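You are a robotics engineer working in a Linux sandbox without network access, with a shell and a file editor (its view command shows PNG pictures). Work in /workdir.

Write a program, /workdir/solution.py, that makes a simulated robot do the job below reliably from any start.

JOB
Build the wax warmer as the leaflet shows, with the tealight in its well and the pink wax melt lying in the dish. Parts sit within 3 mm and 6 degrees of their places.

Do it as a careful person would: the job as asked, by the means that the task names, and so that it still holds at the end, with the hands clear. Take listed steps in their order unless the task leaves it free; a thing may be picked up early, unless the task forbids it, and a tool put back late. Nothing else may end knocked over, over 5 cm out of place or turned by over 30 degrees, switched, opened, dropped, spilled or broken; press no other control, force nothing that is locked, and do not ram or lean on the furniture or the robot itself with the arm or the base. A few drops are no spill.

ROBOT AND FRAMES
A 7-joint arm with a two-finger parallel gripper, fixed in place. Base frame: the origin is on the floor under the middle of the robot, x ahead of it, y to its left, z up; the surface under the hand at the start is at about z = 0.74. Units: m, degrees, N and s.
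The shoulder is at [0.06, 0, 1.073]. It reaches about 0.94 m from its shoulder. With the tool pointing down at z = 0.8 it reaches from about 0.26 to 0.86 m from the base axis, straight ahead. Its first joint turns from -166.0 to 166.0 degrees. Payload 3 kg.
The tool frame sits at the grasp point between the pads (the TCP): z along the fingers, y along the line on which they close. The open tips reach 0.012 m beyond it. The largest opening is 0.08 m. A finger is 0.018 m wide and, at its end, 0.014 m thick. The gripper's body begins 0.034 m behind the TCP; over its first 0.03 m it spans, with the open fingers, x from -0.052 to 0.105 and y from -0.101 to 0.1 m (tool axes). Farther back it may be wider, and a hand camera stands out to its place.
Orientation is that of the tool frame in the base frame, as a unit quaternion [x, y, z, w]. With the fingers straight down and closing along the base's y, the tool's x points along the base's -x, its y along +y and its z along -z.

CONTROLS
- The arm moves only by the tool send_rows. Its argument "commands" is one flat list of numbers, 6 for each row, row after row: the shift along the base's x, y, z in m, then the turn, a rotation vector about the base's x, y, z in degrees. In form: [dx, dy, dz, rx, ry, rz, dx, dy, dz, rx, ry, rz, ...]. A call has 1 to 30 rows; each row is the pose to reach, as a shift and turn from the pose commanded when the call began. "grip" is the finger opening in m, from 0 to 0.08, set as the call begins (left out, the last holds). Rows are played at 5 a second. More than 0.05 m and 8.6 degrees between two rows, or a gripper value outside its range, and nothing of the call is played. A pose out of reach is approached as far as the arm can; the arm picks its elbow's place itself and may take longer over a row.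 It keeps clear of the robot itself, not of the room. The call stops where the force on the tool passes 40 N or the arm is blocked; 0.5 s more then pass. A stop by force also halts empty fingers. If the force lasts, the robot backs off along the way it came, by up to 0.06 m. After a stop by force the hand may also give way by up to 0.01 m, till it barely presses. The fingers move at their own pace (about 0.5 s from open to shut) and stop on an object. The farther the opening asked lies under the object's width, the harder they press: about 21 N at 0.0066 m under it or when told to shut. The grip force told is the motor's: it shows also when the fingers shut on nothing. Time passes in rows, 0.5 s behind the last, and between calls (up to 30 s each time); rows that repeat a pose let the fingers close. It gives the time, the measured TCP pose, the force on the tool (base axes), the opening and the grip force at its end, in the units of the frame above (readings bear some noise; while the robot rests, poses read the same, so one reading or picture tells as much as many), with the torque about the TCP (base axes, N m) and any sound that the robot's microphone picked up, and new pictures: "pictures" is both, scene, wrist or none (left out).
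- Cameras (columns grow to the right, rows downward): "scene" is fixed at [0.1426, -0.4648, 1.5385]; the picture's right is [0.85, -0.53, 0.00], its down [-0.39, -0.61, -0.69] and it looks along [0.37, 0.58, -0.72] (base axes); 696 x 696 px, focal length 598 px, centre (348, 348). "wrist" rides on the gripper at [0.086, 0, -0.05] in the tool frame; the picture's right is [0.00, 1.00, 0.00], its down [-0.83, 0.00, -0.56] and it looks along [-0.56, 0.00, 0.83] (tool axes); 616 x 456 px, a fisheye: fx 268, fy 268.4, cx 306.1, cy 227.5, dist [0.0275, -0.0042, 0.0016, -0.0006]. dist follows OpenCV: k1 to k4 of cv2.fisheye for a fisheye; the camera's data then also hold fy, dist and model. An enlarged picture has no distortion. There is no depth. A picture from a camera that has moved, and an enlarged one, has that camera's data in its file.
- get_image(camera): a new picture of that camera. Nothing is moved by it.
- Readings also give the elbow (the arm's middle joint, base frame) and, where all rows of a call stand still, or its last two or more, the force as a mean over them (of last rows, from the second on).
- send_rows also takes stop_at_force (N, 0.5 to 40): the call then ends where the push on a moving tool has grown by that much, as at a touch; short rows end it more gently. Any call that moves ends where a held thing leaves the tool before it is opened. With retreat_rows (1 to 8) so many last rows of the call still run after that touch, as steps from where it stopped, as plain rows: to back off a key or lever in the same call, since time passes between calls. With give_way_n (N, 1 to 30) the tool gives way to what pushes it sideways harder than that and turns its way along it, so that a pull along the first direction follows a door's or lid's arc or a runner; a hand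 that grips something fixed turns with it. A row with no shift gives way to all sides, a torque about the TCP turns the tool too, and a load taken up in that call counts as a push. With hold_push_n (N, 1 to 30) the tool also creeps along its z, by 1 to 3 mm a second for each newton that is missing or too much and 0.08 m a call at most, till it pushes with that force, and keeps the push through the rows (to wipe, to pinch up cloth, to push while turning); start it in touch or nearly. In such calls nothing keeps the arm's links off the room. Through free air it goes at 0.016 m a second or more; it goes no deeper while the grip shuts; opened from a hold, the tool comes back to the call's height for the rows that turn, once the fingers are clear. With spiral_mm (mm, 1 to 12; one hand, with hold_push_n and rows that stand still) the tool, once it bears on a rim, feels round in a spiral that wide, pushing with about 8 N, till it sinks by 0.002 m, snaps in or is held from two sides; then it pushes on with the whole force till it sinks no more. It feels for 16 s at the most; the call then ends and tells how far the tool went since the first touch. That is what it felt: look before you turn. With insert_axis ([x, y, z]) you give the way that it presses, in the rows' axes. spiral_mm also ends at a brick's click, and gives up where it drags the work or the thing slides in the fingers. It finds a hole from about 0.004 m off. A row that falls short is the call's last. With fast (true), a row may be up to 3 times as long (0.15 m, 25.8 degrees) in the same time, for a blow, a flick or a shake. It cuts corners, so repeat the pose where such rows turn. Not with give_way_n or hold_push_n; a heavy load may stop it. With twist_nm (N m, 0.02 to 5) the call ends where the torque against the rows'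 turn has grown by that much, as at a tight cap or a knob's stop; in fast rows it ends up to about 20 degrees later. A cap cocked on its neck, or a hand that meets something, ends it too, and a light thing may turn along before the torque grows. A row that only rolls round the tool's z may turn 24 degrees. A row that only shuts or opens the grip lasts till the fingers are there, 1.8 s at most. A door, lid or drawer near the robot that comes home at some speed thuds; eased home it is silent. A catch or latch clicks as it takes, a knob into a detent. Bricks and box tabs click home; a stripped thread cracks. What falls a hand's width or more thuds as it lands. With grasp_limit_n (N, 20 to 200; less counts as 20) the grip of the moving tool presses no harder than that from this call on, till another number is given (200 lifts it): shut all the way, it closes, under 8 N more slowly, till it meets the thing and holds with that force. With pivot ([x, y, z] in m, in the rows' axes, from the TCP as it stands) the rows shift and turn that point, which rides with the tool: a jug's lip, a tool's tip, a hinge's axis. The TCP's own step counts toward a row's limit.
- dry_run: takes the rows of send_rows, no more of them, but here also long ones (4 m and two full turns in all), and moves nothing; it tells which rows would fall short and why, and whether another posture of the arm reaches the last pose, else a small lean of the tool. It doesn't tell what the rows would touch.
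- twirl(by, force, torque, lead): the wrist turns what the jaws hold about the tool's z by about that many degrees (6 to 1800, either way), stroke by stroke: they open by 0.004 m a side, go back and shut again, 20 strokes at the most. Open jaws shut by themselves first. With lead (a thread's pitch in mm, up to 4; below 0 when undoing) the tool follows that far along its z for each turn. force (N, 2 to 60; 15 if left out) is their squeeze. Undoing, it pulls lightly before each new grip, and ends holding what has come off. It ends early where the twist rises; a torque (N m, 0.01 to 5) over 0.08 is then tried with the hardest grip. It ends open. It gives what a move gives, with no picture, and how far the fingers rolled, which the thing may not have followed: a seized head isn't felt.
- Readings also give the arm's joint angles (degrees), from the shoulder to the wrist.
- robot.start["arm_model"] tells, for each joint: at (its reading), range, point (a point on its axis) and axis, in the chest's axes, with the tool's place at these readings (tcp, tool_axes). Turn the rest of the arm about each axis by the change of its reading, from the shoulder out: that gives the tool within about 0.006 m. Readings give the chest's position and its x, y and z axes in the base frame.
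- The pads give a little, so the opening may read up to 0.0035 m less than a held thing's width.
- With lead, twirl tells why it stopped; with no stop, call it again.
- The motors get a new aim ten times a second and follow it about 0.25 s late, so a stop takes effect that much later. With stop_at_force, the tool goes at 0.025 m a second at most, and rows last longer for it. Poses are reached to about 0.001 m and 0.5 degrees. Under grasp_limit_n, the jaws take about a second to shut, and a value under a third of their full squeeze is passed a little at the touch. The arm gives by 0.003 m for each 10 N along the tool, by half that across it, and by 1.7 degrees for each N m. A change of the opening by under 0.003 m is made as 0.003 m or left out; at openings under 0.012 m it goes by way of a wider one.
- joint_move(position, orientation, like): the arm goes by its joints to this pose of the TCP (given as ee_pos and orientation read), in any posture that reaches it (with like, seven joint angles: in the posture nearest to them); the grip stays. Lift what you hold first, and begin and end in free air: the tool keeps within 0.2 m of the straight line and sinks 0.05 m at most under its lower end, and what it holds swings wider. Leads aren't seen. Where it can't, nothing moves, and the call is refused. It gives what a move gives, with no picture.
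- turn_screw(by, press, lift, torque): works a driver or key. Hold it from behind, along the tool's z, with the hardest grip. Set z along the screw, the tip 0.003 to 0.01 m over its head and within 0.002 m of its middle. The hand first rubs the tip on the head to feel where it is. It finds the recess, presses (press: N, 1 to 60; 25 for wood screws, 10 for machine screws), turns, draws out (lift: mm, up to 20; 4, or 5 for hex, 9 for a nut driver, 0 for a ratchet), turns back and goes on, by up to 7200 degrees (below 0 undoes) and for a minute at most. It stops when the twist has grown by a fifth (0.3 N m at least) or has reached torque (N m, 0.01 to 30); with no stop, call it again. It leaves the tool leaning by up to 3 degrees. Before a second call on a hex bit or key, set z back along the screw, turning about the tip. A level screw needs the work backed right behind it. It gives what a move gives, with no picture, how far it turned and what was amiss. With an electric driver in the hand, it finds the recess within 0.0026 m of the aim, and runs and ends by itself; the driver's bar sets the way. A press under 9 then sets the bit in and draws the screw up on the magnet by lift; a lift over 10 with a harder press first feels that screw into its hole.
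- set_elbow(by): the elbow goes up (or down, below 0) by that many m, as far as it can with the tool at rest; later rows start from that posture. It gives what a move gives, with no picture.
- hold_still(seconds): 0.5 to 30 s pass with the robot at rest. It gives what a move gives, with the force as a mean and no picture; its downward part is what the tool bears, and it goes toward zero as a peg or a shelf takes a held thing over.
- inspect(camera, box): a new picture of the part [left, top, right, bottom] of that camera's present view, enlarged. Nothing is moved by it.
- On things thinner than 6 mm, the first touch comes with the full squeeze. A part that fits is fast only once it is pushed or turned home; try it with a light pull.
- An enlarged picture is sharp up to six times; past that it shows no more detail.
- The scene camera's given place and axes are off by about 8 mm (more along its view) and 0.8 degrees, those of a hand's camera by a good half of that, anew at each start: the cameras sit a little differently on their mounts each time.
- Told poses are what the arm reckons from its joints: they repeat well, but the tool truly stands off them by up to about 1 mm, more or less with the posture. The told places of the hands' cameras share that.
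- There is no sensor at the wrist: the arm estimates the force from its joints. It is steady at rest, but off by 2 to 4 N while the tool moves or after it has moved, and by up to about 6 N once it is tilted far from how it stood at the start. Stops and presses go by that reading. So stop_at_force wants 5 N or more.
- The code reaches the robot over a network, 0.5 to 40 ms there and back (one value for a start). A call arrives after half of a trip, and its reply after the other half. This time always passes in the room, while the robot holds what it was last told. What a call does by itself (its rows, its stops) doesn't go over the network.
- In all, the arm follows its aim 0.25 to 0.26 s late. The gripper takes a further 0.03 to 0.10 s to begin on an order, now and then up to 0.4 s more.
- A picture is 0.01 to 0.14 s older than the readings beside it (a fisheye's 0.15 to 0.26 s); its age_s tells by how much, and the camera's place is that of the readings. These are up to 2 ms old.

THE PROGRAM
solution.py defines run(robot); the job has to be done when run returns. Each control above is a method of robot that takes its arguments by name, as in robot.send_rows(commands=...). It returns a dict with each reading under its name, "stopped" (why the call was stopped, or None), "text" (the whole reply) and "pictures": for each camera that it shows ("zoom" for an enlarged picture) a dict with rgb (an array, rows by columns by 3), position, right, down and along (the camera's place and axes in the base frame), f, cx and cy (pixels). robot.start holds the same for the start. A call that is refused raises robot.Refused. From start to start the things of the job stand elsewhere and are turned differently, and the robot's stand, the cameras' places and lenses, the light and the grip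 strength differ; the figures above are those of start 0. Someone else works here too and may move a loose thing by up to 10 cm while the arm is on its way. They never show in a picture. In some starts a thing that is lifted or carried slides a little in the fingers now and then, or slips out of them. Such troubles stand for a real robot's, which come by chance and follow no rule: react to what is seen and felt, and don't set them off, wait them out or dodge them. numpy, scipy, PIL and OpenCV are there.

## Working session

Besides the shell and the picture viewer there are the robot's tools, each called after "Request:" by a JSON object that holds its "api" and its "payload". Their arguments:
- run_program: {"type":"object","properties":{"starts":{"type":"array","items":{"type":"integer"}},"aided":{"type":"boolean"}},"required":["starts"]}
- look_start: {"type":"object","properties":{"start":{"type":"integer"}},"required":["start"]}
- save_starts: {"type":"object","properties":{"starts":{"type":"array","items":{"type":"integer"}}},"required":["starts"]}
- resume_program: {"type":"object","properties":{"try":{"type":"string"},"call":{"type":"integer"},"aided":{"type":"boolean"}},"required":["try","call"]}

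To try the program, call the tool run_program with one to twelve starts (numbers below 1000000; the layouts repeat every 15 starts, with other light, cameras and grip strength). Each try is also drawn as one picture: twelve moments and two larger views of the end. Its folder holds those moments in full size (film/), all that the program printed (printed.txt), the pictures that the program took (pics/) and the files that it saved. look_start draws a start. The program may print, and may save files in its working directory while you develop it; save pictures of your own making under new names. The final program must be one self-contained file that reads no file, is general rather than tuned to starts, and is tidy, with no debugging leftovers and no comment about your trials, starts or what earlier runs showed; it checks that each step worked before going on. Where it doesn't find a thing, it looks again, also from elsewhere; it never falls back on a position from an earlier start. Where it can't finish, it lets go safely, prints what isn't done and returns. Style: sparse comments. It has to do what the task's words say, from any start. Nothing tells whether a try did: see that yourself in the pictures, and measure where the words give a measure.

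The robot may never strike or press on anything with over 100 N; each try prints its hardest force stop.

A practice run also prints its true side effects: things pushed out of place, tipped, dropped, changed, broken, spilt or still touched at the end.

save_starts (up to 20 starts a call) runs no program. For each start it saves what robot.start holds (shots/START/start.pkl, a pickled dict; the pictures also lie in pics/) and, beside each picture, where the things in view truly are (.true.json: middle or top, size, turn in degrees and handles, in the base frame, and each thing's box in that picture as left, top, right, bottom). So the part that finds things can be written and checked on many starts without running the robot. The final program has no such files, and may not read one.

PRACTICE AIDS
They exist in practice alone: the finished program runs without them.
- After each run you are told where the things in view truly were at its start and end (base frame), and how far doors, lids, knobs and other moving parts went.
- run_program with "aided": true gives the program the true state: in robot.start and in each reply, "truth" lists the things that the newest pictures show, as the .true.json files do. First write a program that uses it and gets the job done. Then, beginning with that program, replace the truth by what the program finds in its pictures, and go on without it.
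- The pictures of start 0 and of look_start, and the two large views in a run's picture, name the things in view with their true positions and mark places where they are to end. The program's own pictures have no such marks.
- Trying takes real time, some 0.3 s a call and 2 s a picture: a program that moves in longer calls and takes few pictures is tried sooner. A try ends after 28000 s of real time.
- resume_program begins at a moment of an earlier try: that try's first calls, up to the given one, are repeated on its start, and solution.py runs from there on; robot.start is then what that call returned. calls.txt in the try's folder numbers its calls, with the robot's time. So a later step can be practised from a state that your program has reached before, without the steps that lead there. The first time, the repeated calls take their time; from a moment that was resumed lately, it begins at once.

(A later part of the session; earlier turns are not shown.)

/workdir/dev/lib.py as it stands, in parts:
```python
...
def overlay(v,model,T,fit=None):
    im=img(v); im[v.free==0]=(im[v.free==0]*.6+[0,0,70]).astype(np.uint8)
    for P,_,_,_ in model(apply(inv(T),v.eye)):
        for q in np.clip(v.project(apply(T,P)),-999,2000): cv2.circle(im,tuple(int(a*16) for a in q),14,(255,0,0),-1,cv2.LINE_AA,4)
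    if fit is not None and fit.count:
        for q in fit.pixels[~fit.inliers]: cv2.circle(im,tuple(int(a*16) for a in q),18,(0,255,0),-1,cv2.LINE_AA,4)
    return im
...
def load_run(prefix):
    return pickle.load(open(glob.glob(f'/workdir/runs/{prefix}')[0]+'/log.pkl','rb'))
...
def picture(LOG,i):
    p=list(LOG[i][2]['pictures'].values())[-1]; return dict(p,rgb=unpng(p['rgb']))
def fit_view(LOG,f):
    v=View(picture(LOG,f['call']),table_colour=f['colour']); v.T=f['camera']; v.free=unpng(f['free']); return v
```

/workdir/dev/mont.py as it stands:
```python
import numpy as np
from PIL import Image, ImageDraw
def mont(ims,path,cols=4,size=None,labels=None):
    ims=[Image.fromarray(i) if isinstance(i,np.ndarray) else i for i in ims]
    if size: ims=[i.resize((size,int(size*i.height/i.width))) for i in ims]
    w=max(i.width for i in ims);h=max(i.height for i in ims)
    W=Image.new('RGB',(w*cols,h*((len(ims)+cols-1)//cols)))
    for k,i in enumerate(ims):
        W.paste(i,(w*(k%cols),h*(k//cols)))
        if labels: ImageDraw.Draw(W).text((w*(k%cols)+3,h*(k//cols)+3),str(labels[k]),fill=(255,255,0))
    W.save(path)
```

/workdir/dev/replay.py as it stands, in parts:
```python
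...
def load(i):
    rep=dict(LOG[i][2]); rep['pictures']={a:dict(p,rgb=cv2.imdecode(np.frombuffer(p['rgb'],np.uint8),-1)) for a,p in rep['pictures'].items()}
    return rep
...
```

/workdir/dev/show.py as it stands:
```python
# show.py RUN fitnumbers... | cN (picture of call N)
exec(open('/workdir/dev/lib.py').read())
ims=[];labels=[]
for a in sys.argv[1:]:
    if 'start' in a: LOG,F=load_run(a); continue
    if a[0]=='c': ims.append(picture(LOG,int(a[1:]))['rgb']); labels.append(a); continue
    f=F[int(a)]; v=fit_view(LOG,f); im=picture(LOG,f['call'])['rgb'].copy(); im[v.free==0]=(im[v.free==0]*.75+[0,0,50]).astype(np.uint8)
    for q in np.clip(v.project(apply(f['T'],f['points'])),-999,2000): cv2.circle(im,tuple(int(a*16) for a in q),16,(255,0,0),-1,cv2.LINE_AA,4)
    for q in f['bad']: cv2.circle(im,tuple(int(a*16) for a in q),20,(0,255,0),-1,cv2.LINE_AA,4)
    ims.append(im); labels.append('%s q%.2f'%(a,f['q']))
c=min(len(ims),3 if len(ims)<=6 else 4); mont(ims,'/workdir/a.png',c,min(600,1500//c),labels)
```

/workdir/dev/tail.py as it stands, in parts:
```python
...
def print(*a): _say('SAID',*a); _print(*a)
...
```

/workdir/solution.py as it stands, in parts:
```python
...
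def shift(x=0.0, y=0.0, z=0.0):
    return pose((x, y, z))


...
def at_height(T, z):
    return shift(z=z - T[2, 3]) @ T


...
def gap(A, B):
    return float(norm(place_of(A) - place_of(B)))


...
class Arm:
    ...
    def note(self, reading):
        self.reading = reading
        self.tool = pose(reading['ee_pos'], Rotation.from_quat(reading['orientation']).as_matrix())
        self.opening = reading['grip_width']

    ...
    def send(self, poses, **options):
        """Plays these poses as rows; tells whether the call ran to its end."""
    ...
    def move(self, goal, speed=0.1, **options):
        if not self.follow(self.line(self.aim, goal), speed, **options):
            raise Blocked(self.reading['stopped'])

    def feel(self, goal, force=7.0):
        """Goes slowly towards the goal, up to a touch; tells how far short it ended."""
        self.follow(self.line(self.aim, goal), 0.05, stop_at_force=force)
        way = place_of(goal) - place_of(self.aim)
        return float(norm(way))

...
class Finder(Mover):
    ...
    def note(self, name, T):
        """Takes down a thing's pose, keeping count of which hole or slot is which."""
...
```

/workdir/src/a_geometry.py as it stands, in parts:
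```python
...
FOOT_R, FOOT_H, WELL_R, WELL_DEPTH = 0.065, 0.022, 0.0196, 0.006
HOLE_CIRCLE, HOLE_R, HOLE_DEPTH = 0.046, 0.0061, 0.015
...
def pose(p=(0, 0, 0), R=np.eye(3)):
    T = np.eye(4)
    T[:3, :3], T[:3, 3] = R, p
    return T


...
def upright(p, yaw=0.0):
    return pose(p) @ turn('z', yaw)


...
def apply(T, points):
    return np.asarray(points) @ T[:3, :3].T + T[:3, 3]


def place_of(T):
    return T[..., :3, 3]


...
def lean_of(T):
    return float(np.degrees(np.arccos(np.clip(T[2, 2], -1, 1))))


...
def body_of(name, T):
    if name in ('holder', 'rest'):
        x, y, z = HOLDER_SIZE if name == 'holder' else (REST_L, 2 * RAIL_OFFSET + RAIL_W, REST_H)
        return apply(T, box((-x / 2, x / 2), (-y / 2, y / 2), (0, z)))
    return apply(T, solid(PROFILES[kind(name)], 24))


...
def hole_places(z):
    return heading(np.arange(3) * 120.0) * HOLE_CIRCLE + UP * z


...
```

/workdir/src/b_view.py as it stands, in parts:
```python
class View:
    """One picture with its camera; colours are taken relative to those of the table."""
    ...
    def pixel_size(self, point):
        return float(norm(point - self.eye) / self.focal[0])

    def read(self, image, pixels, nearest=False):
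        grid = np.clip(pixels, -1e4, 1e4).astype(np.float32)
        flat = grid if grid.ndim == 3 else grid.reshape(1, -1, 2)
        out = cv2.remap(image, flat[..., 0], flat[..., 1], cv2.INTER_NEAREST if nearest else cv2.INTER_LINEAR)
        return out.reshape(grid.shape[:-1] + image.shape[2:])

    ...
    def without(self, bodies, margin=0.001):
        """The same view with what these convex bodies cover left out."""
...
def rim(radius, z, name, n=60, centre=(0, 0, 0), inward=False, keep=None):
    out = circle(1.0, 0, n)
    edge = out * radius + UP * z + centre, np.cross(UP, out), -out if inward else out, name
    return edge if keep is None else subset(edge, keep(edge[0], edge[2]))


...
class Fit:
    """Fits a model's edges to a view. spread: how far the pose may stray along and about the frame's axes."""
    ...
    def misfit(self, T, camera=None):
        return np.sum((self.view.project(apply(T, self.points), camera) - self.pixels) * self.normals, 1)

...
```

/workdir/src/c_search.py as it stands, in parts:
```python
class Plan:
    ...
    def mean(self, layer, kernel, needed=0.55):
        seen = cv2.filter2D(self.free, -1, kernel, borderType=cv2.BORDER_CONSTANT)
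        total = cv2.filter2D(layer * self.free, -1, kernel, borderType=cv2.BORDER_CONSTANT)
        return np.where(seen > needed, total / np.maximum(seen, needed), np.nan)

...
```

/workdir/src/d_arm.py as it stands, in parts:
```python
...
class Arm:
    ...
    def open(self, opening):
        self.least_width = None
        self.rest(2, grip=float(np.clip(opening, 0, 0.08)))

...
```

```bash
cd /workdir && python3 dev/show.py 011_start1 45 51 54 60 c59 c67 && cp a.png b.png && python3 dev/show.py 011_start14 173 174 175 176 c179 210; sed -n 1,30p runs/011_start1/trace.txt | cut -c1-220; python3 - <<'P'
exec(open('/workdir/dev/lib.py').read())
LOG,F=load_run('011_start1')
for c in (54,59,67):
    print([ (t['name'],t['centre'],t['yaw']) for t in LOG[c][2]['truth'] if t['name'] in('warmer foot','brass post')] if isinstance(LOG[c][2]['truth'],list) else LOG[c][2]['truth'])
P
```

```text
calibrate
survey
  #2 t3 rows9  [ 444.1   73.6 1030.2] F [0.4 0.9 0.3] w80.0 
  #4 t5 rows9  [ 357.7  273.7 1029.9] F [ 0.3  0.6 -0.9] w80.0 
  #6 t7 rows9  [ 187.3  409.5 1030.1] F [0.5 0.2 0.8] w80.0 
take_stock ['foot', 'holder']
    {'foot': [498, 594, 740], 'holder': [354, 539, 740], 'post1': [396, 522, 746], 'post2': [354, 539, 746], 'post3': [312, 556, 746]} leaflet [723.4 683.8 740. ] lean 0.0 yaw -45
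  #8 t14 rows15  [499.  594.8 872. ] F [1.5 0.3 0.1] w80.0 
    fit0 @9 calibrate foot wide q1.00 e1.00 n213 [502.2 613.4 746.2] lean 0.4 yaw 50 d[-3.4  0.5  6.2] ERR[3.2 1.4 6.2] tilt0 x4
    fit4 @10 calibrate foot zoom q1.00 e1.00 n213 [502.5 613.5 746.1] lean 0.3 yaw 50 d[ 0.3  0.1 -0.1] ERR[3.5 1.5 6.1] tilt0
  #11 t18 rows14  [503.2 613.8 872.2] F [0.1 0.7 0.4] w80.0 
    fit5 @12 calibrate foot wide q0.89 e0.95 n190 [499.8 613.4 746. ] lean 0.1 yaw 50 d[ 2.3  0.9 -0.1] ERR[0.8 1.4 6. ] tilt0 x4
    fit9 @13 calibrate foot zoom q0.93 e0.97 n199 [499.8 613.6 746.1] lean 0.2 yaw 50 d[-0.   0.2  0. ] ERR[0.8 1.6 6.1] tilt0
  #14 t22 rows16  [499.7 613.6 872.1] F [-0.1  1.8  0.2] w80.0 
    fit10 @15 calibrate foot wide q0.92 e0.95 n195 [499.1 610.2 746. ] lean 0.3 yaw 50 d[ 0.4  0.6 -0.1] ERR[ 0.1 -1.8  6. ] tilt0 x4
    fit14 @16 calibrate foot zoom q0.93 e0.97 n199 [499.  610.2 746.1] lean 0.3 yaw 50 d[-0.1  0.   0.2] ERR[ 0.  -1.8  6.1] tilt0
  #17 t26 rows14  [499.7 610.4 872.3] F [-0.5  0.6  1.3] w80.0 
    fit15 @18 calibrate foot wide q0.93 e0.96 n198 [502.3 609.1 745.9] lean 0.3 yaw 50 d[ 0.3  0.9 -0.2] ERR[ 3.2 -2.9  5.9] tilt0 x4
    fit19 @19 calibrate foot zoom q0.95 e0.98 n202 [501.7 609.1 745.9] lean 0.3 yaw 50 d[-0.5 -0.   0. ] ERR[ 2.7 -2.9  5.9] tilt0
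    fit20 @3 calibrate foot wide q0.95 e0.94 n175 [498.9 619.1 745.9] lean 0.4 yaw 51 d[-2.8 10.  -0. ] ERR[-0.   7.1  5.9] tilt0
    fit21 @5 calibrate foot wide q0.97 e0.96 n59 [497.3 615.6 746.9] lean 1.5 yaw 49 d[-4.5  6.5  1. ] ERR[-1.4  3.6  6.9] tilt0
    fit22 @7 calibrate foot wide q0.95 e0.97 n41 [520.3 638.3 722.3] lean 0.7 yaw 53 d[ 18.6  29.3 -23.7] ERR[ 21.2  26.3 -17.7] tilt0
    offset [0.8 0.  0. ] mount [-0.9 -4.8  4.2] [-1.7 -4.1  1.4] [500.2 611.5 740.1] lean 0.0 yaw 50
take_stock ['holder', 'tealight', 'ring', 'dish', 'melt']
    {'foot': [500, 611, 740], 'holder': [352, 533, 740], 'post1': [394, 516, 746], 'post2': [352, 533, 746], 'post3': [310, 550, 746], 'tealight': [282, 700, 740], 'ring': [642, 460, 752], 'dish': [768, 361, 740], 'melt'
pick tealight
  #20 t33 rows2 {'grip': 0.06} [499.8 610.4 872.3] F [-0.5  0.6  1.3] w60.1 
  #21 t37 rows16  [334.6 679.2 865.7] F [ 1.4  0.7 -0.2] w60.1 
  #22 t39 rows8  [282.6 700.3 840.5] F [-0.5  0.6  0. ] w60.1 
    fit23 @23 fit tealight zoom q0.99 e0.99 n97 [281.6 698.7 740. ] lean 0.0 yaw -7 d[-0.4 -1.5  0. ] ERR[0.6 0.7 0. ] tilt0
[('warmer foot', [0.499, 0.612, 0.751], -40.0), ('brass post', [0.31, 0.554, 0.788], -24.0), ('brass post', [0.351, 0.536, 0.788], -24.0), ('brass post', [0.53, 0.648, 0.822], -86.0)]
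[('warmer foot', [0.499, 0.612, 0.751], -40.0), ('brass post', [0.31, 0.554, 0.788], -24.0), ('brass post', [0.351, 0.536, 0.788], -24.0), ('brass post', [0.529, 0.647, 0.813], -86.0)]
[('warmer foot', [0.499, 0.612, 0.751], -40.0), ('brass post', [0.31, 0.554, 0.788], -24.0), ('brass post', [0.351, 0.536, 0.788], -24.0), ('brass post', [0.527, 0.647, 0.836], -119.0)]
```

View /workdir/b.png

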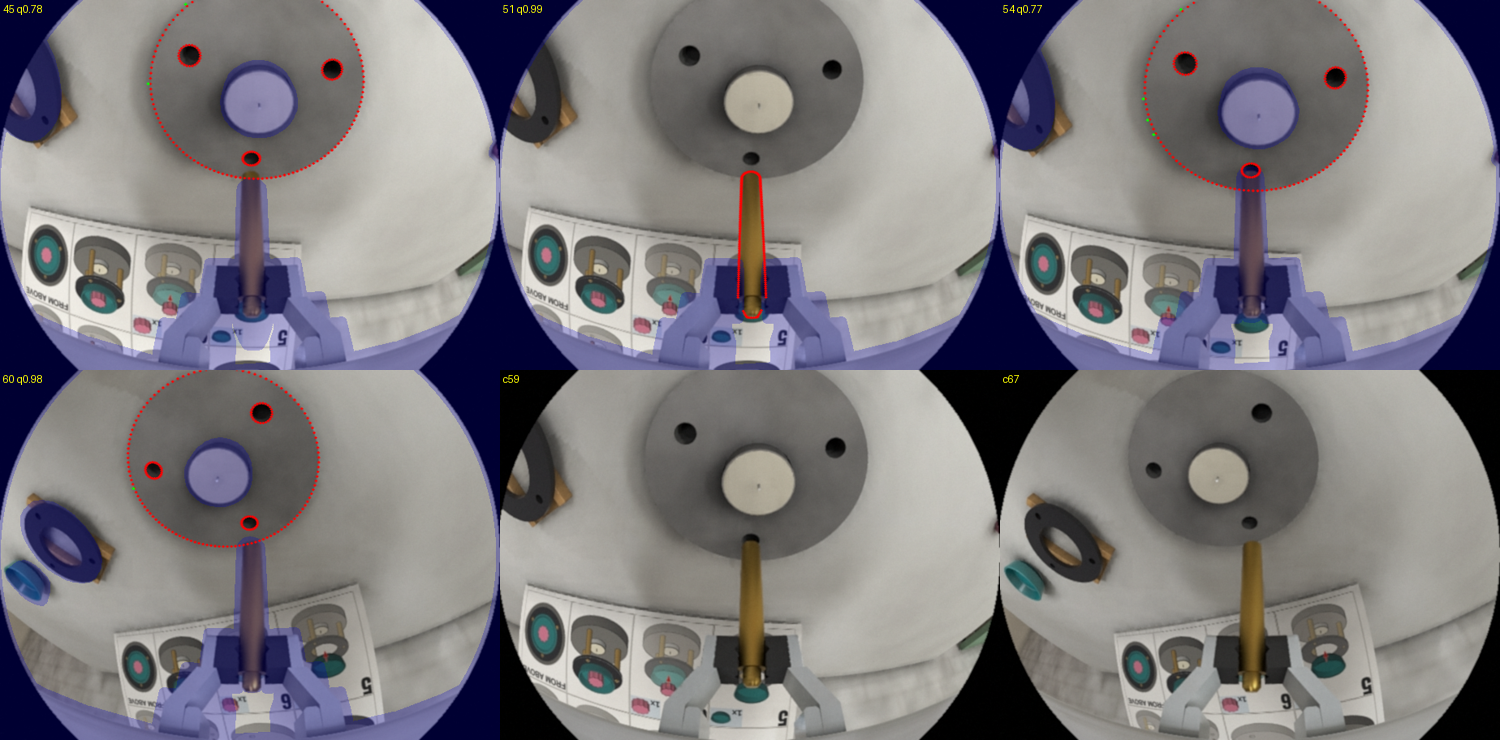

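View /workdir/a.png

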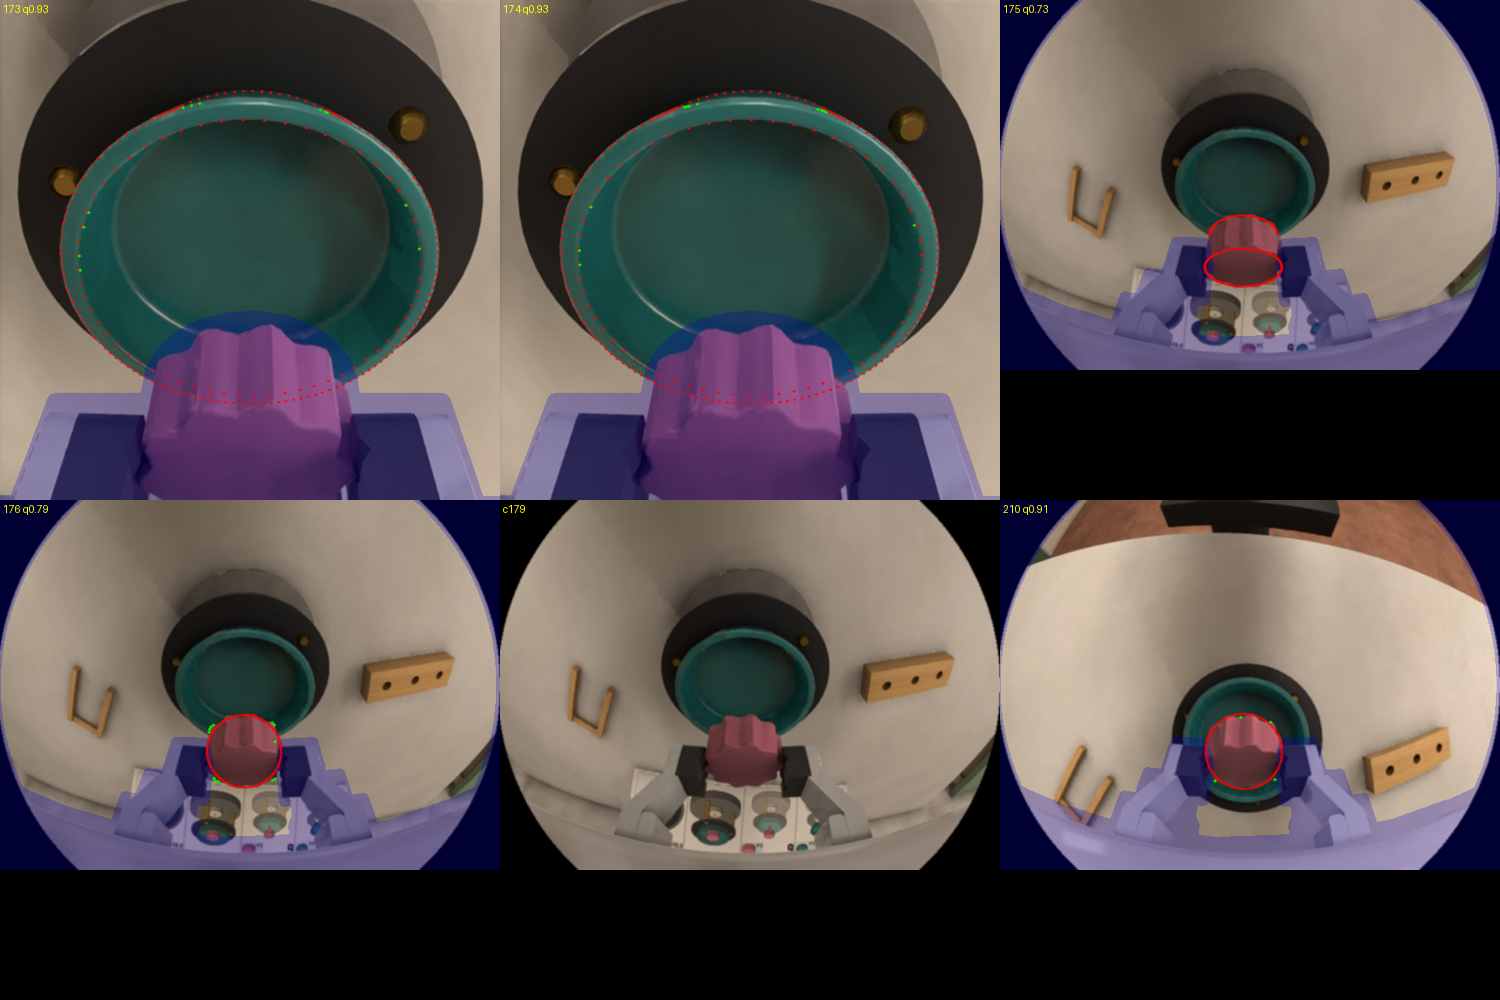

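```bash
cd /workdir && cat > dev/t_ins.py <<'P'
exec(open('/workdir/dev/lib.py').read())
np.set_printoptions(precision=2)
import glob,os
for d in sorted(sum([glob.glob('/workdir/runs/'+a+'*') for a in sys.argv[1:]],[])):
    if not os.path.exists(d+'/log.pkl'): continue
    LOG,F=pickle.load(open(d+'/log.pkl','rb'))
    for c,(n,k,r) in enumerate(LOG):
        if n=='send_rows' and k.get('stop_at_force')==7 and isinstance(k['stop_at_force'],int) and .009<r['grip_width']<.014:
            fo=[f for f in F if f['name']=='foot' and c-5<f['call']<c]; po=[f for f in F if f['who']=='measure_load' and c-5<f['call']<c]
            if not fo or not po: continue
            fo=max(fo,key=lambda f:f['q']); po=po[0] if len(po)==1 else max(po,key=lambda f:f['q'])
            rd=LOG[po['call']-2][2] if 'ee_pos' not in LOG[po['call']][2] else LOG[po['call']][2]
            tool=pose(rd['ee_pos'],Rotation.from_quat(rd['orientation']).as_matrix())
            g=inv(tool)@po['T']; gn=inv(tool)@po['guess']
            now=pose(r['ee_pos'],Rotation.from_quat(r['orientation']).as_matrix())
            r0=LOG[c-1][2]; bef=pose(r0['ee_pos'],Rotation.from_quat(r0['orientation']).as_matrix())
            H=apply(fo['T'],hole_places(FOOT_H)); b=place_of(bef@g); h=H[norm(H-b,axis=1).argmin()]
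            loc=lambda T: (tool[:3,:3].T@((place_of(T)-h)*[1,1,0]))[:2]*1e3
            nxt=[(LOG[j][1].get('spiral_mm') and 'S' or 'f', round((place_of(pose(LOG[j][2]['ee_pos'],now[:3,:3])@g)[2]-.762)*1e3,1)) for j in range(c,min(c+3,len(LOG))) if LOG[j][0]=='send_rows' and ('stop_at_force' in LOG[j][1] or 'spiral_mm' in LOG[j][1])]
            print(d[14:],c,'fit before',loc(bef@g),'at stop',loc(now@g),'nominal before',loc(bef@gn),'stop',loc(now@gn),'lean %.1f'%lean_of(now@g),nxt)
P
python3 dev/t_ins.py 009 010 011
```

```text
011_start0 62 fit before [-0.9  -0.32] at stop [-1.43 -0.21] nominal before [ 0.23 -0.15] stop [-0.3  -0.04] lean 0.3 [('f', np.float64(-15.2))]
011_start0 85 fit before [-0.3 -0.8] at stop [-0.96 -0.51] nominal before [-0.07 -0.12] stop [-0.72  0.18] lean 0.6 [('f', np.float64(-15.3))]
011_start0 108 fit before [-2.11  0.42] at stop [-2.   -0.17] nominal before [-0.59  0.76] stop [-0.48  0.16] lean 0.7 [('f', np.float64(-15.2))]
011_start1 62 fit before [0.55 0.96] at stop [0.26 0.19] nominal before [0.07 0.6 ] stop [-0.22 -0.17] lean 1.1 [('f', np.float64(-0.1)), ('f', np.float64(-0.5)), ('S', np.float64(-2.2))]
011_start1 75 fit before [-0.17  0.19] at stop [-0.52  0.41] nominal before [-2.   -0.61] stop [-2.36 -0.39] lean 0.2 [('f', np.float64(-0.8)), ('f', np.float64(-1.0)), ('S', np.float64(-2.1))]
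011_start1 88 fit before [ 1.14 -0.43] at stop [ 0.96 -0.3 ] nominal before [ 0.38 -0.35] stop [ 0.2  -0.22] lean 1.3 [('f', np.float64(-0.5)), ('f', np.float64(-0.6)), ('S', np.float64(-1.5))]
011_start12 62 fit before [-1.07 -0.28] at stop [-1.28  0.12] nominal before [ 0.02 -0.02] stop [-0.2   0.37] lean 0.5 [('f', np.float64(-15.1))]
011_start12 85 fit before [-0.96 -0.54] at stop [-0.89 -0.24] nominal before [-0.22 -0.37] stop [-0.16 -0.06] lean 0.2 [('f', np.float64(-15.4))]
011_start12 108 fit before [-1.44  0.43] at stop [-1.36  0.12] nominal before [0.03 0.32] stop [0.11 0.01] lean 0.4 [('f', np.float64(-15.4))]
011_start14 62 fit before [-1.09 -0.2 ] at stop [-0.98  0.01] nominal before [-0.23  0.06] stop [-0.13  0.28] lean 0.1 [('f', np.float64(-15.3))]
011_start14 85 fit before [-0.74 -0.46] at stop [-0.68 -0.12] nominal before [ 0.06 -0.51] stop [ 0.11 -0.18] lean 0.2 [('f', np.float64(-15.0))]
011_start14 108 fit before [-0.34  0.33] at stop [-1.08 -0.16] nominal before [0.48 0.45] stop [-0.27 -0.04] lean 0.2 [('f', np.float64(-1.4)), ('f', np.float64(-15.5))]
011_start6 62 fit before [-1.6   0.35] at stop [-1.54  0.14] nominal before [-0.03  0.41] stop [0.03 0.2 ] lean 0.7 [('f', np.float64(-15.0))]
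011_start6 85 fit before [-1.02  0.23] at stop [-0.98  0.13] nominal before [0.49 0.36] stop [0.52 0.26] lean 0.4 [('f', np.float64(-1.2)), ('f', np.float64(-15.6))]
011_start6 109 fit before [-1.86  0.61] at stop [-1.3   0.17] nominal before [-0.24  0.4 ] stop [ 0.31 -0.04] lean 0.7 [('f', np.float64(-15.5))]
011_start9 62 fit before [-1.38 -0.5 ] at stop [-0.85 -0.31] nominal before [-0.4  -0.16] stop [0.13 0.03] lean 0.2 [('f', np.float64(-1.3)), ('f', np.float64(-15.5))]
011_start9 86 fit before [-0.08 -0.98] at stop [-1.08 -0.3 ] nominal before [ 0.5  -0.56] stop [-0.51  0.13] lean 0.3 [('f', np.float64(-15.5))]
011_start9 109 fit before [-1.24 -0.19] at stop [-1.63  0.17] nominal before [ 0.14 -0.04] stop [-0.26  0.33] lean 0.2 [('f', np.float64(-16.2))]
```

```bash
cd /workdir && cat src/*.py > solution.py && cat >> solution.py <<'P'

def run(robot):
    import pickle
    np.set_printoptions(precision=2,suppress=True)
    class A(Arm):
        def __init__(s,robot): s.robot=robot; s.note(robot.start); s.aim=s.tool; s.least_width=None
        def line(s,a,b):
            n=int(max(1,np.ceil(gap(a,b)/.01))); return np.array([pose(place_of(a)+(place_of(b)-place_of(a))*(i+1)/n,b[:3,:3]) for i in range(n)])
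    arm=A(robot); out=[]
    def z(tag):
        p=robot.inspect(camera='wrist',box=[256,160,358,262])['pictures']['zoom']; out.append((tag,arm.tool,p)); print(tag,place_of(arm.tool)*1e3)
    z('8mm')
    T0=arm.aim
    arm.move(at_height(T0,.841),.05); z('3mm')
    arm.feel(at_height(T0,.82)); z('touch')
    for dx,dy in [(-1,0),(-2,0),(1,0),(0,1),(0,-1),(-1,1),(-1,-1)]:
        arm.move(at_height(arm.aim,.841),.05)
        T=T0@shift(dx/1e3,dy/1e3)
        arm.move(at_height(T,.841),.05); z('above %d %d'%(dx,dy))
        arm.feel(at_height(T,.83)); print('   ->',place_of(inv(T0)@arm.tool)*1e3,arm.tool[2,3],arm.reading['stopped'] and 'stop'); z('down')
    pickle.dump(out,open('z.pkl','wb'))
P
```

```text
(no output)
```

Request:
{"api": "resume_program", "payload": {"try": "011_start1", "call": 58, "aided": true}}

```text
start 1: the program ran to its end; ended at 110 s after 40 calls; force stops 0; side effects: warmer post3 is still touched; picture: runs/012_start1/film.png
truly, at the start (base frame, m): warmer foot middle [0.499, 0.612, 0.751], turned -40.0 degrees; brass post middle [0.31, 0.554, 0.788], turned -24.0 degrees; brass post middle [0.351, 0.536, 0.788], turned -24.0 degrees; brass post middle [0.392, 0.517, 0.788], turned -24.0 degrees; tealight middle [0.281, 0.698, 0.748], turned 176.0 degrees; dish ring middle [0.644, 0.466, 0.755], turned 2.0 degrees; wax dish middle [0.766, 0.358, 0.755], turned 133.0 degrees; wax melt middle [0.256, 0.808, 0.748], turned 23.0 degrees; ring rest middle [0.644, 0.466, 0.746], turned -18.0 degrees; post holder middle [0.351, 0.536, 0.751], turned -24.0 degrees
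truly, at the end (base frame, m): warmer foot middle [0.499, 0.612, 0.751], turned -40.0 degrees; brass post middle [0.31, 0.554, 0.788], turned -24.0 degrees; brass post middle [0.351, 0.536, 0.788], turned -24.0 degrees; brass post middle [0.528, 0.644, 0.805], turned -89.0 degrees; tealight middle [0.499, 0.612, 0.764], turned 156.0 degrees; dish ring middle [0.644, 0.466, 0.755], turned 2.0 degrees; wax dish middle [0.766, 0.358, 0.755], turned 133.0 degrees; wax melt middle [0.256, 0.808, 0.748], turned 23.0 degrees; ring rest middle [0.644, 0.466, 0.746], turned -18.0 degrees; post holder middle [0.351, 0.536, 0.751], turned -24.0 degrees; leaflet middle [0.779, 0.734, 0.873], turned -43.0 degrees
8mm [529.7 646.5 846.1]
3mm [529.9 646.4 840.6]
touch [530.3 646.8 837.7]
above -1 0 [529.3 646.9 840.4]
   -> [-0.46 -0.14  8.77] 0.8375 stop
down [530.8 647.9 837.5]
above -2 0 [530.4 648.2 840.8]
   -> [-0.86  0.06  9.24] 0.8371 stop
down [530.9 648.4 837.1]
above 1 0 [529.3 645.9 841. ]
   -> [ 1.84 -0.38  8.82] 0.8371 stop
down [529.7 645.9 837.1]
above 0 1 [528.7 647.1 840.4]
   -> [1.3  0.65 9.31] 0.8367 stop
down [529.2 647.  836.7]
above 0 -1 [530.3 646.3 840.7]
   -> [ 0.61 -0.69  9.41] 0.8367 stop
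down [530.7 646.8 836.7]
above -1 1 [528.9 648.4 840.3]
   -> [-0.08  1.76  9.73] 0.8365 stop
down [529.1 648.8 836.5]
above -1 -1 [530.9 647.3 840.7]
   -> [-0.22 -0.56  9.84] 0.8364 stop
down [531.1 647.6 836.4]
```

```bash
cd /workdir && python3 - <<'P'
exec(open('/workdir/dev/lib.py').read())
Z=pickle.load(open('runs/012_start1/z.pkl','rb'))
print(Z[0][2]['rgb'].shape,Z[0][2]['f'])
ims=[p['rgb'][100:500,100:500] for t,T,p in Z]
idx=[0,1,2,3,5,7,8,9,11,13,15,16]
mont([ims[i] for i in idx],'/workdir/a.png',4,380,[Z[i][0] for i in idx])
P
```

```text
(616, 616, 3) 1568.6
```

View /workdir/a.png

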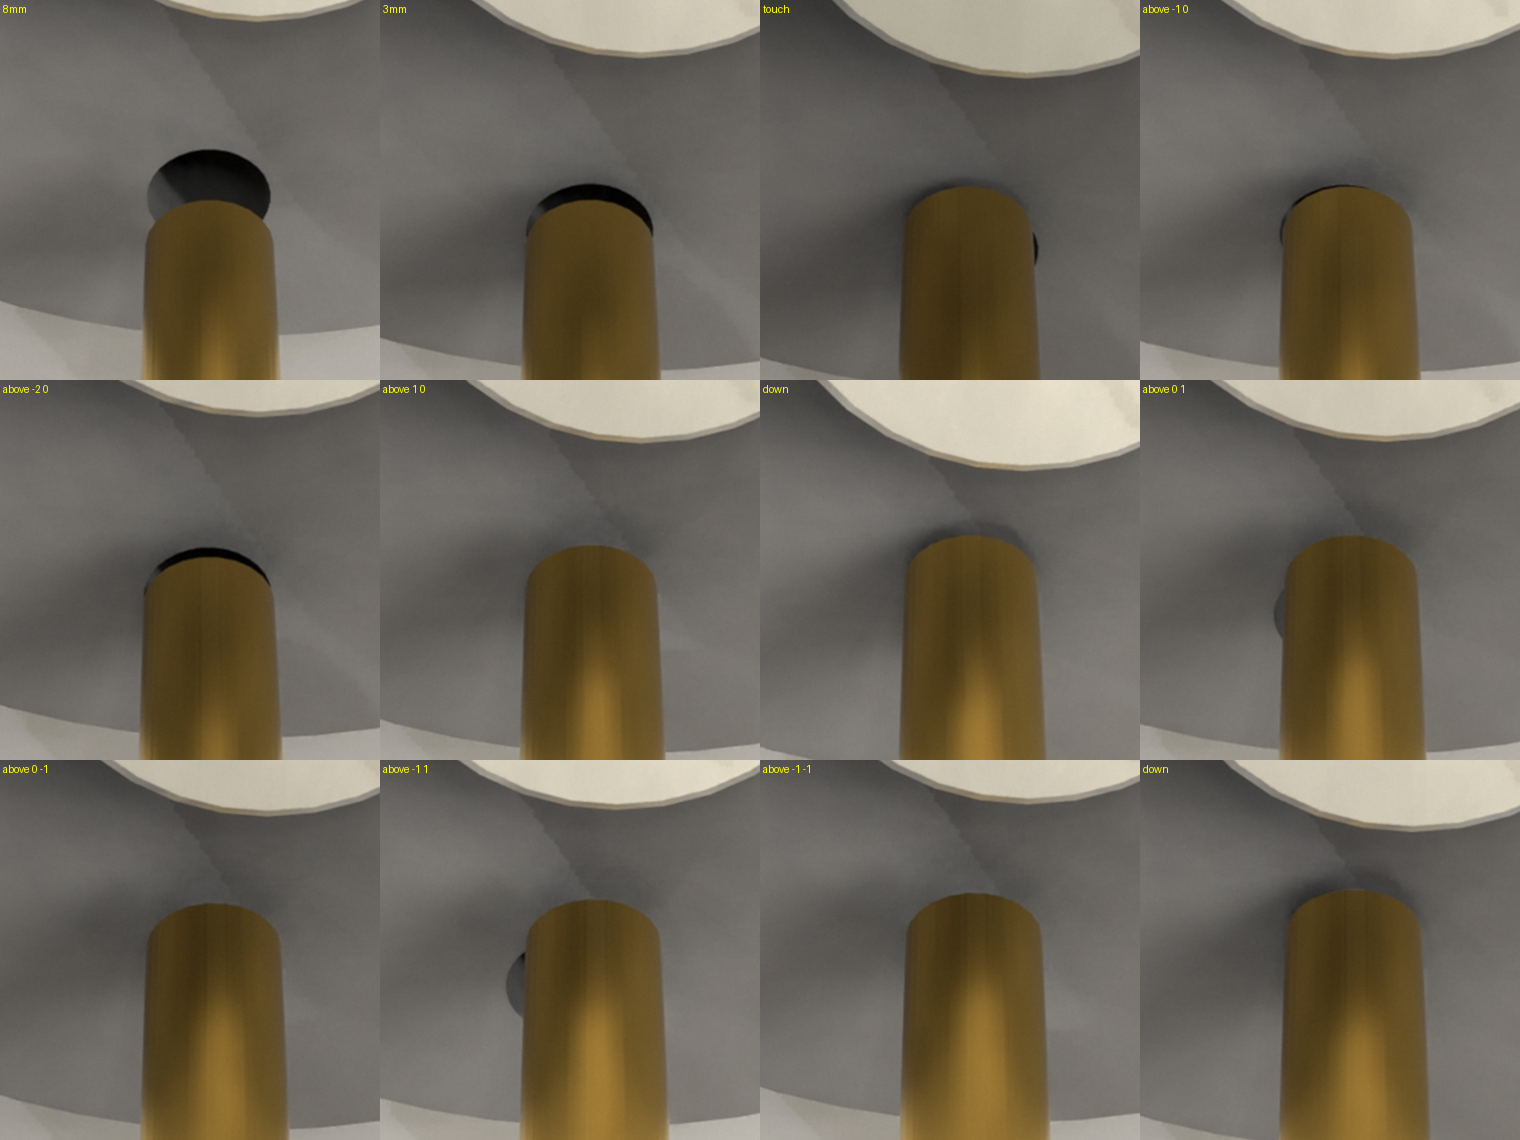

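```bash
cd /workdir && cat > dev/t_z.py <<'P'
exec(open('/workdir/dev/lib.py').read())
np.set_printoptions(precision=2)
LOG,F=load_run('011_start1')
f=F[59]; v0=fit_view(LOG,f); tool0=pose(LOG[58][2]['ee_pos'],Rotation.from_quat(LOG[58][2]['orientation']).as_matrix())
told0=View(picture(LOG,60)).told
mount=inv(told0)@shift(0.0008)@v0.T
grip=inv(tool0)@f['guess']; foot=F[54]['T']; H=apply(foot,hole_places(FOOT_H)); hole=upright(H[norm(H-place_of(tool0),axis=1).argmin()])
Z=pickle.load(open('runs/012_start1/z.pkl','rb')); ims=[]
for tag,tool,p in Z[:6]:
    v=View(p,f['colour']); v.T=shift(-0.0008)@v.told@mount
    e=Fit(v,post_edges,tool@grip,[.0003,.0003,1e-6,1,3,.01],.004,tool@shift(z=.004),.0002)
    grip=inv(tool)@e.T
    vv=v.without([body_of('post',e.T)],.0004)
    h=Fit(vv,lambda eye:[rim(HOLE_R,0,'dim',96)],hole,[.002,.002,1e-6,.01,.01,.01],.002,tolerance=.0002)
    print(tag,'end',place_of(e.T)*1e3,'q%.2f'%e.quality,e.count,'hole',place_of(h.T)*1e3,'q%.2f'%h.quality,h.count,'rel',tool[:3,:3].T@(place_of(e.T)-place_of(h.T))*1e3,'rms',np.std(e.misfit(e.T)[e.inliers]),np.mean(e.misfit(e.T)[e.inliers]),h.count and np.mean(h.misfit(h.T)[h.inliers]))
    if tag=='8mm': hole=h.T
    ims.append(overlay(v,post_edges,e.T,e)[150:450,150:450]); ims.append(overlay(vv,lambda eye:[rim(HOLE_R,0,'dim',96)],h.T,h)[150:450,150:450])
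mont(ims[:6],'/workdir/a.png',3,480)
# hole radius per start
for s in (0,1,6,9,12,14):
    LOG,F=load_run('011_start%d'%s); rs=[]
    for f in [f for f in F if f['who']=='calibrate'][:20]:
        v=fit_view(LOG,f)
        if v.dist is not None: continue
        for c in apply(f['T'],hole_places(FOOT_H)):
            h=Fit(v,lambda eye:[rim(HOLE_R,0,'dim',96)],upright(c),[.002,.002,1e-6,.01,.01,.01],.002)
            if h.count>80: rs.append(HOLE_R-np.mean(h.misfit(h.T)[h.inliers])*v.pixel_size(c))
    print(s,np.mean(rs)*1e3,np.std(rs)*1e3,len(rs))
P
python3 dev/t_z.py
```

```text
8mm end [529.28 646.52 770.27] q1.00 76 hole [529.67 647.03 762.04] q1.00 59 rel [-0.61  0.07 -8.23] rms 0.5140578096411527 0.39087151484938254 0.06556805216524518
3mm end [529.68 646.35 764.77] q1.00 76 hole [529.94 646.75 762.04] q0.88 36 rel [ 0.06 -0.   -2.77] rms 0.3025317173367081 0.20389154265888387 -0.011652964585459639
touch end [529.06 644.92 761.92] q1.00 78 hole [529.67 647.03 762.04] q0.00 0 rel [ 2.07 -0.7  -0.2 ] rms 0.26123998349557337 0.10163040445640627 0
above -1 0 end [528.1  645.25 764.62] q1.00 78 hole [529.67 647.03 762.04] q0.00 0 rel [ 1.95  0.28 -2.9 ] rms 0.3308726263149806 0.18217281965694707 0
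down end [528.8  645.24 761.78] q1.00 78 hole [529.67 647.03 762.04] q0.00 0 rel [ 1.98 -0.3  -0.04] rms 0.2687637765316762 0.08696727361273392 0
above -2 0 end [528.66 645.43 765.07] q1.00 78 hole [526.12 647.18 762.04] q0.39 20 rel [-0.48 -3.07 -3.01] rms 0.3932291187390414 0.19098080060411093 -0.2230249414010789
0 6.008932279448665 0.012327873306392942 12
1 5.9716661311278 0.020603786635589653 12
6 5.959648857281864 0.01738829807091699 12
9 6.022974393428486 0.011893943598258126 12
12 6.01946339499476 0.010105568242625646 12
14 5.95866421145319 0.021747908296139828 12
```

View /workdir/a.png

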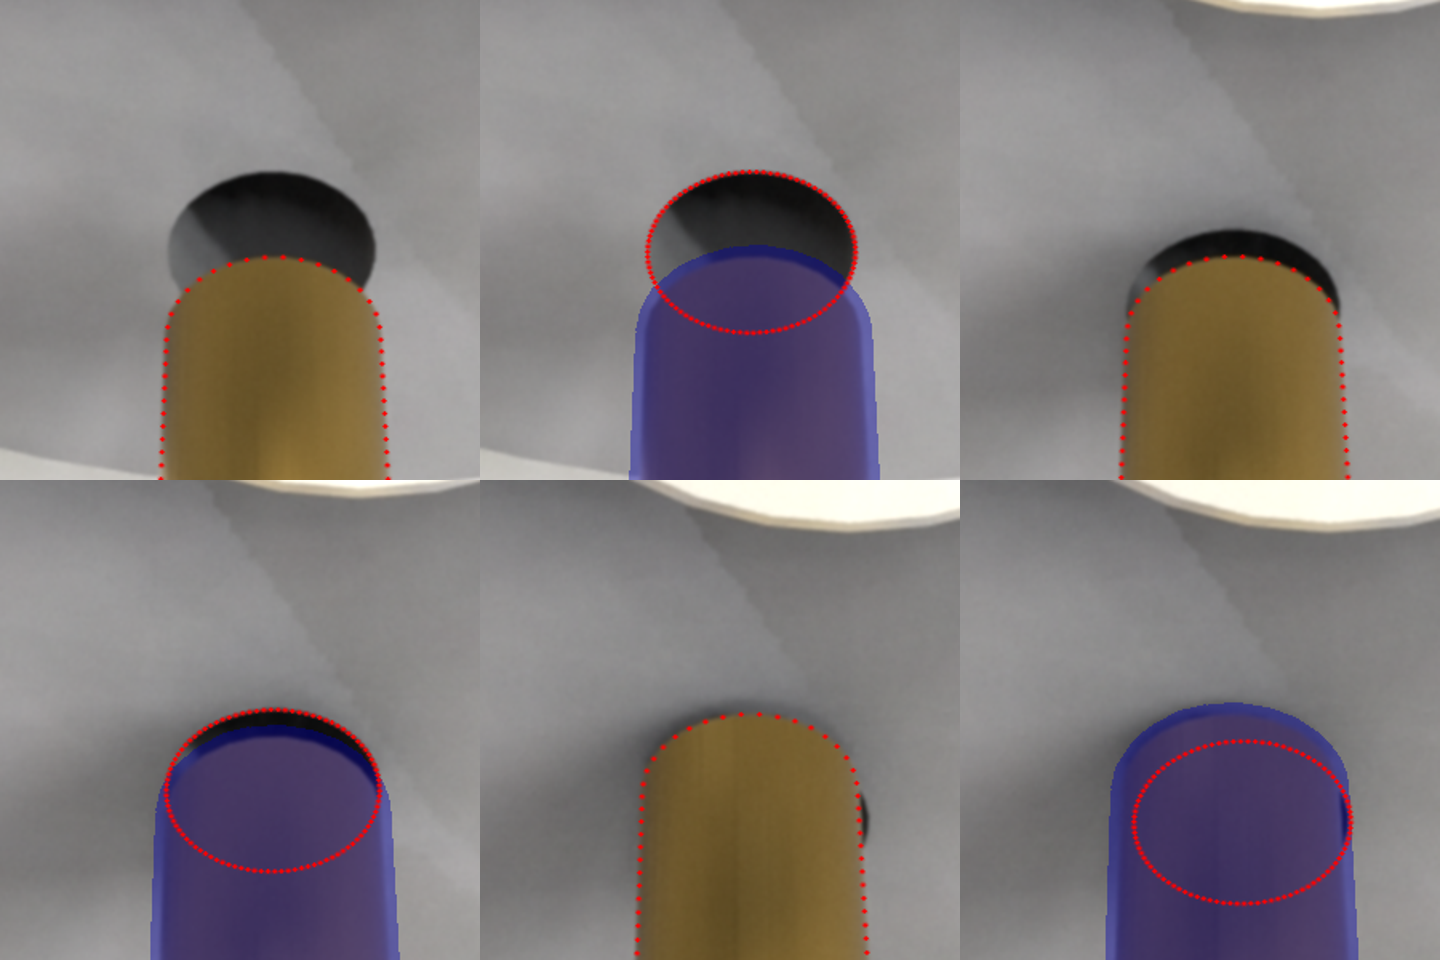

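```bash
cd /workdir && python3 - <<'P'
exec(open('/workdir/dev/lib.py').read())
LOG,F=load_run('011_start1')
f=F[59]; v0=fit_view(LOG,f); tool0=pose(LOG[58][2]['ee_pos'],Rotation.from_quat(LOG[58][2]['orientation']).as_matrix())
mount=inv(View(picture(LOG,60)).told)@shift(0.0008)@v0.T
grip=inv(tool0)@f['guess']
open('dev/exp_head.py','w').write('''
MOUNT=np.array(%r); GRIP=np.array(%r); COL=%r
class A(Arm):
    def __init__(s,robot): s.robot=robot; s.note(robot.start); s.aim=s.tool; s.least_width=None
    def line(s,a,b):
        n=int(max(1,np.ceil(gap(a,b)/.01))); return np.array([pose(place_of(a)+(place_of(b)-place_of(a))*(i+1)/n,b[:3,:3]) for i in range(n)])
np.set_printoptions(precision=2,suppress=True)
'''%(mount.tolist(),grip.tolist(),tuple(float(x) for x in f['colour'])))
P
cat src/*.py dev/exp_head.py > solution.py && cat >> solution.py <<'P'

def run(robot):
    arm=A(robot); g=[GRIP]; T0=arm.aim; hole=np.array([.5298,.6469,.762])
    def end():
        p=robot.inspect(camera='wrist',box=[256,160,358,262])['pictures']['zoom']
        v=View(p,COL); v.T=shift(-0.0008)@v.told@MOUNT
        e=Fit(v,post_edges,arm.tool@g[0],[.0003,.0003,1e-6,1,3,.01],.004,arm.tool@shift(z=.004),.0002); g[0]=inv(arm.tool)@e.T
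        return place_of(e.T)
    L=lambda v: T0[:3,:3].T@v*1e3
    end()
    for off,h,step in [(.009,.003,.0005),(.009,.003,.00025),(.009,.010,.001),(.009,.010,.005),(.009,.003,.005),(0,.004,.0005)]:
        arm.move(shift(z=.006)@arm.aim,.05)
        goal=pose(hole+T0[:3,1]*off-place_of(T0@g[0]))@T0
        arm.move(shift(z=h)@goal,.05); b=end()
        n=int(np.ceil((h+.004)/step))
        arm.send([shift(z=h-(i+1)*step)@goal for i in range(n)],stop_at_force=7); a=end()
        t=hole+T0[:3,1]*off
        print('h',h*1e3,'step',step*1e3,'before',L(b-t),'after',L(a-t),'tcp',L(place_of(arm.tool)-place_of(goal)),(arm.reading['stopped'] or '')[:18])
P
```

```text
(no output)
```

Request:
{"api": "resume_program", "payload": {"try": "011_start1", "call": 58}}

```text
start 1: the program ran to its end; ended at 117 s after 31 calls; force stops 0; side effects: warmer post3 is still touched; picture: runs/013_start1/film.png
truly, at the start (base frame, m): warmer foot middle [0.499, 0.612, 0.751], turned -40.0 degrees; brass post middle [0.31, 0.554, 0.788], turned -24.0 degrees; brass post middle [0.351, 0.536, 0.788], turned -24.0 degrees; brass post middle [0.392, 0.517, 0.788], turned -24.0 degrees; tealight middle [0.281, 0.698, 0.748], turned 176.0 degrees; dish ring middle [0.644, 0.466, 0.755], turned 2.0 degrees; wax dish middle [0.766, 0.358, 0.755], turned 133.0 degrees; wax melt middle [0.256, 0.808, 0.748], turned 23.0 degrees; ring rest middle [0.644, 0.466, 0.746], turned -18.0 degrees; post holder middle [0.351, 0.536, 0.751], turned -24.0 degrees
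truly, at the end (base frame, m): warmer foot middle [0.499, 0.612, 0.751], turned -40.0 degrees; brass post middle [0.31, 0.554, 0.788], turned -24.0 degrees; brass post middle [0.351, 0.536, 0.788], turned -24.0 degrees; brass post middle [0.531, 0.649, 0.8], turned -88.0 degrees; tealight middle [0.499, 0.612, 0.764], turned 156.0 degrees; dish ring middle [0.644, 0.466, 0.755], turned 2.0 degrees; wax dish middle [0.766, 0.358, 0.755], turned 133.0 degrees; wax melt middle [0.256, 0.808, 0.748], turned 23.0 degrees; ring rest middle [0.644, 0.466, 0.746], turned -18.0 degrees; post holder middle [0.351, 0.536, 0.751], turned -24.0 degrees; leaflet middle [0.779, 0.734, 0.873], turned -43.0 degrees
h 3.0 step 0.5 before [-0.85  0.4  -3.04] after [ 0.13  0.28 -0.26] tcp [-0.22  0.45 -0.2 ] stopped in row 14:
h 3.0 step 0.25 before [-0.05  0.44 -2.76] after [ 0.26  0.55 -0.19] tcp [-0.01  0.39 -0.14] stopped in row 28:
h 10.0 step 1.0 before [-1.25 -0.36 -9.68] after [ 0.3   0.29 -0.11] tcp [-0.    0.14 -0.05] stopped in row 14:
h 10.0 step 5.0 before [ -1.06  -0.03 -10.02] after [ 0.81  0.31 -0.12] tcp [-0.27  0.34  0.08] stopped in row 3: 
h 3.0 step 5.0 before [-0.6  -0.22 -3.04] after [ 1.05  0.03 -0.14] tcp [-0.29 -0.25  0.14] stopped in row 2: 
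h 4.0 step 0.5 before [-0.29  0.03 -4.34] after [-2.74 -0.15  4.87] tcp [1.11 0.12 4.15]
```

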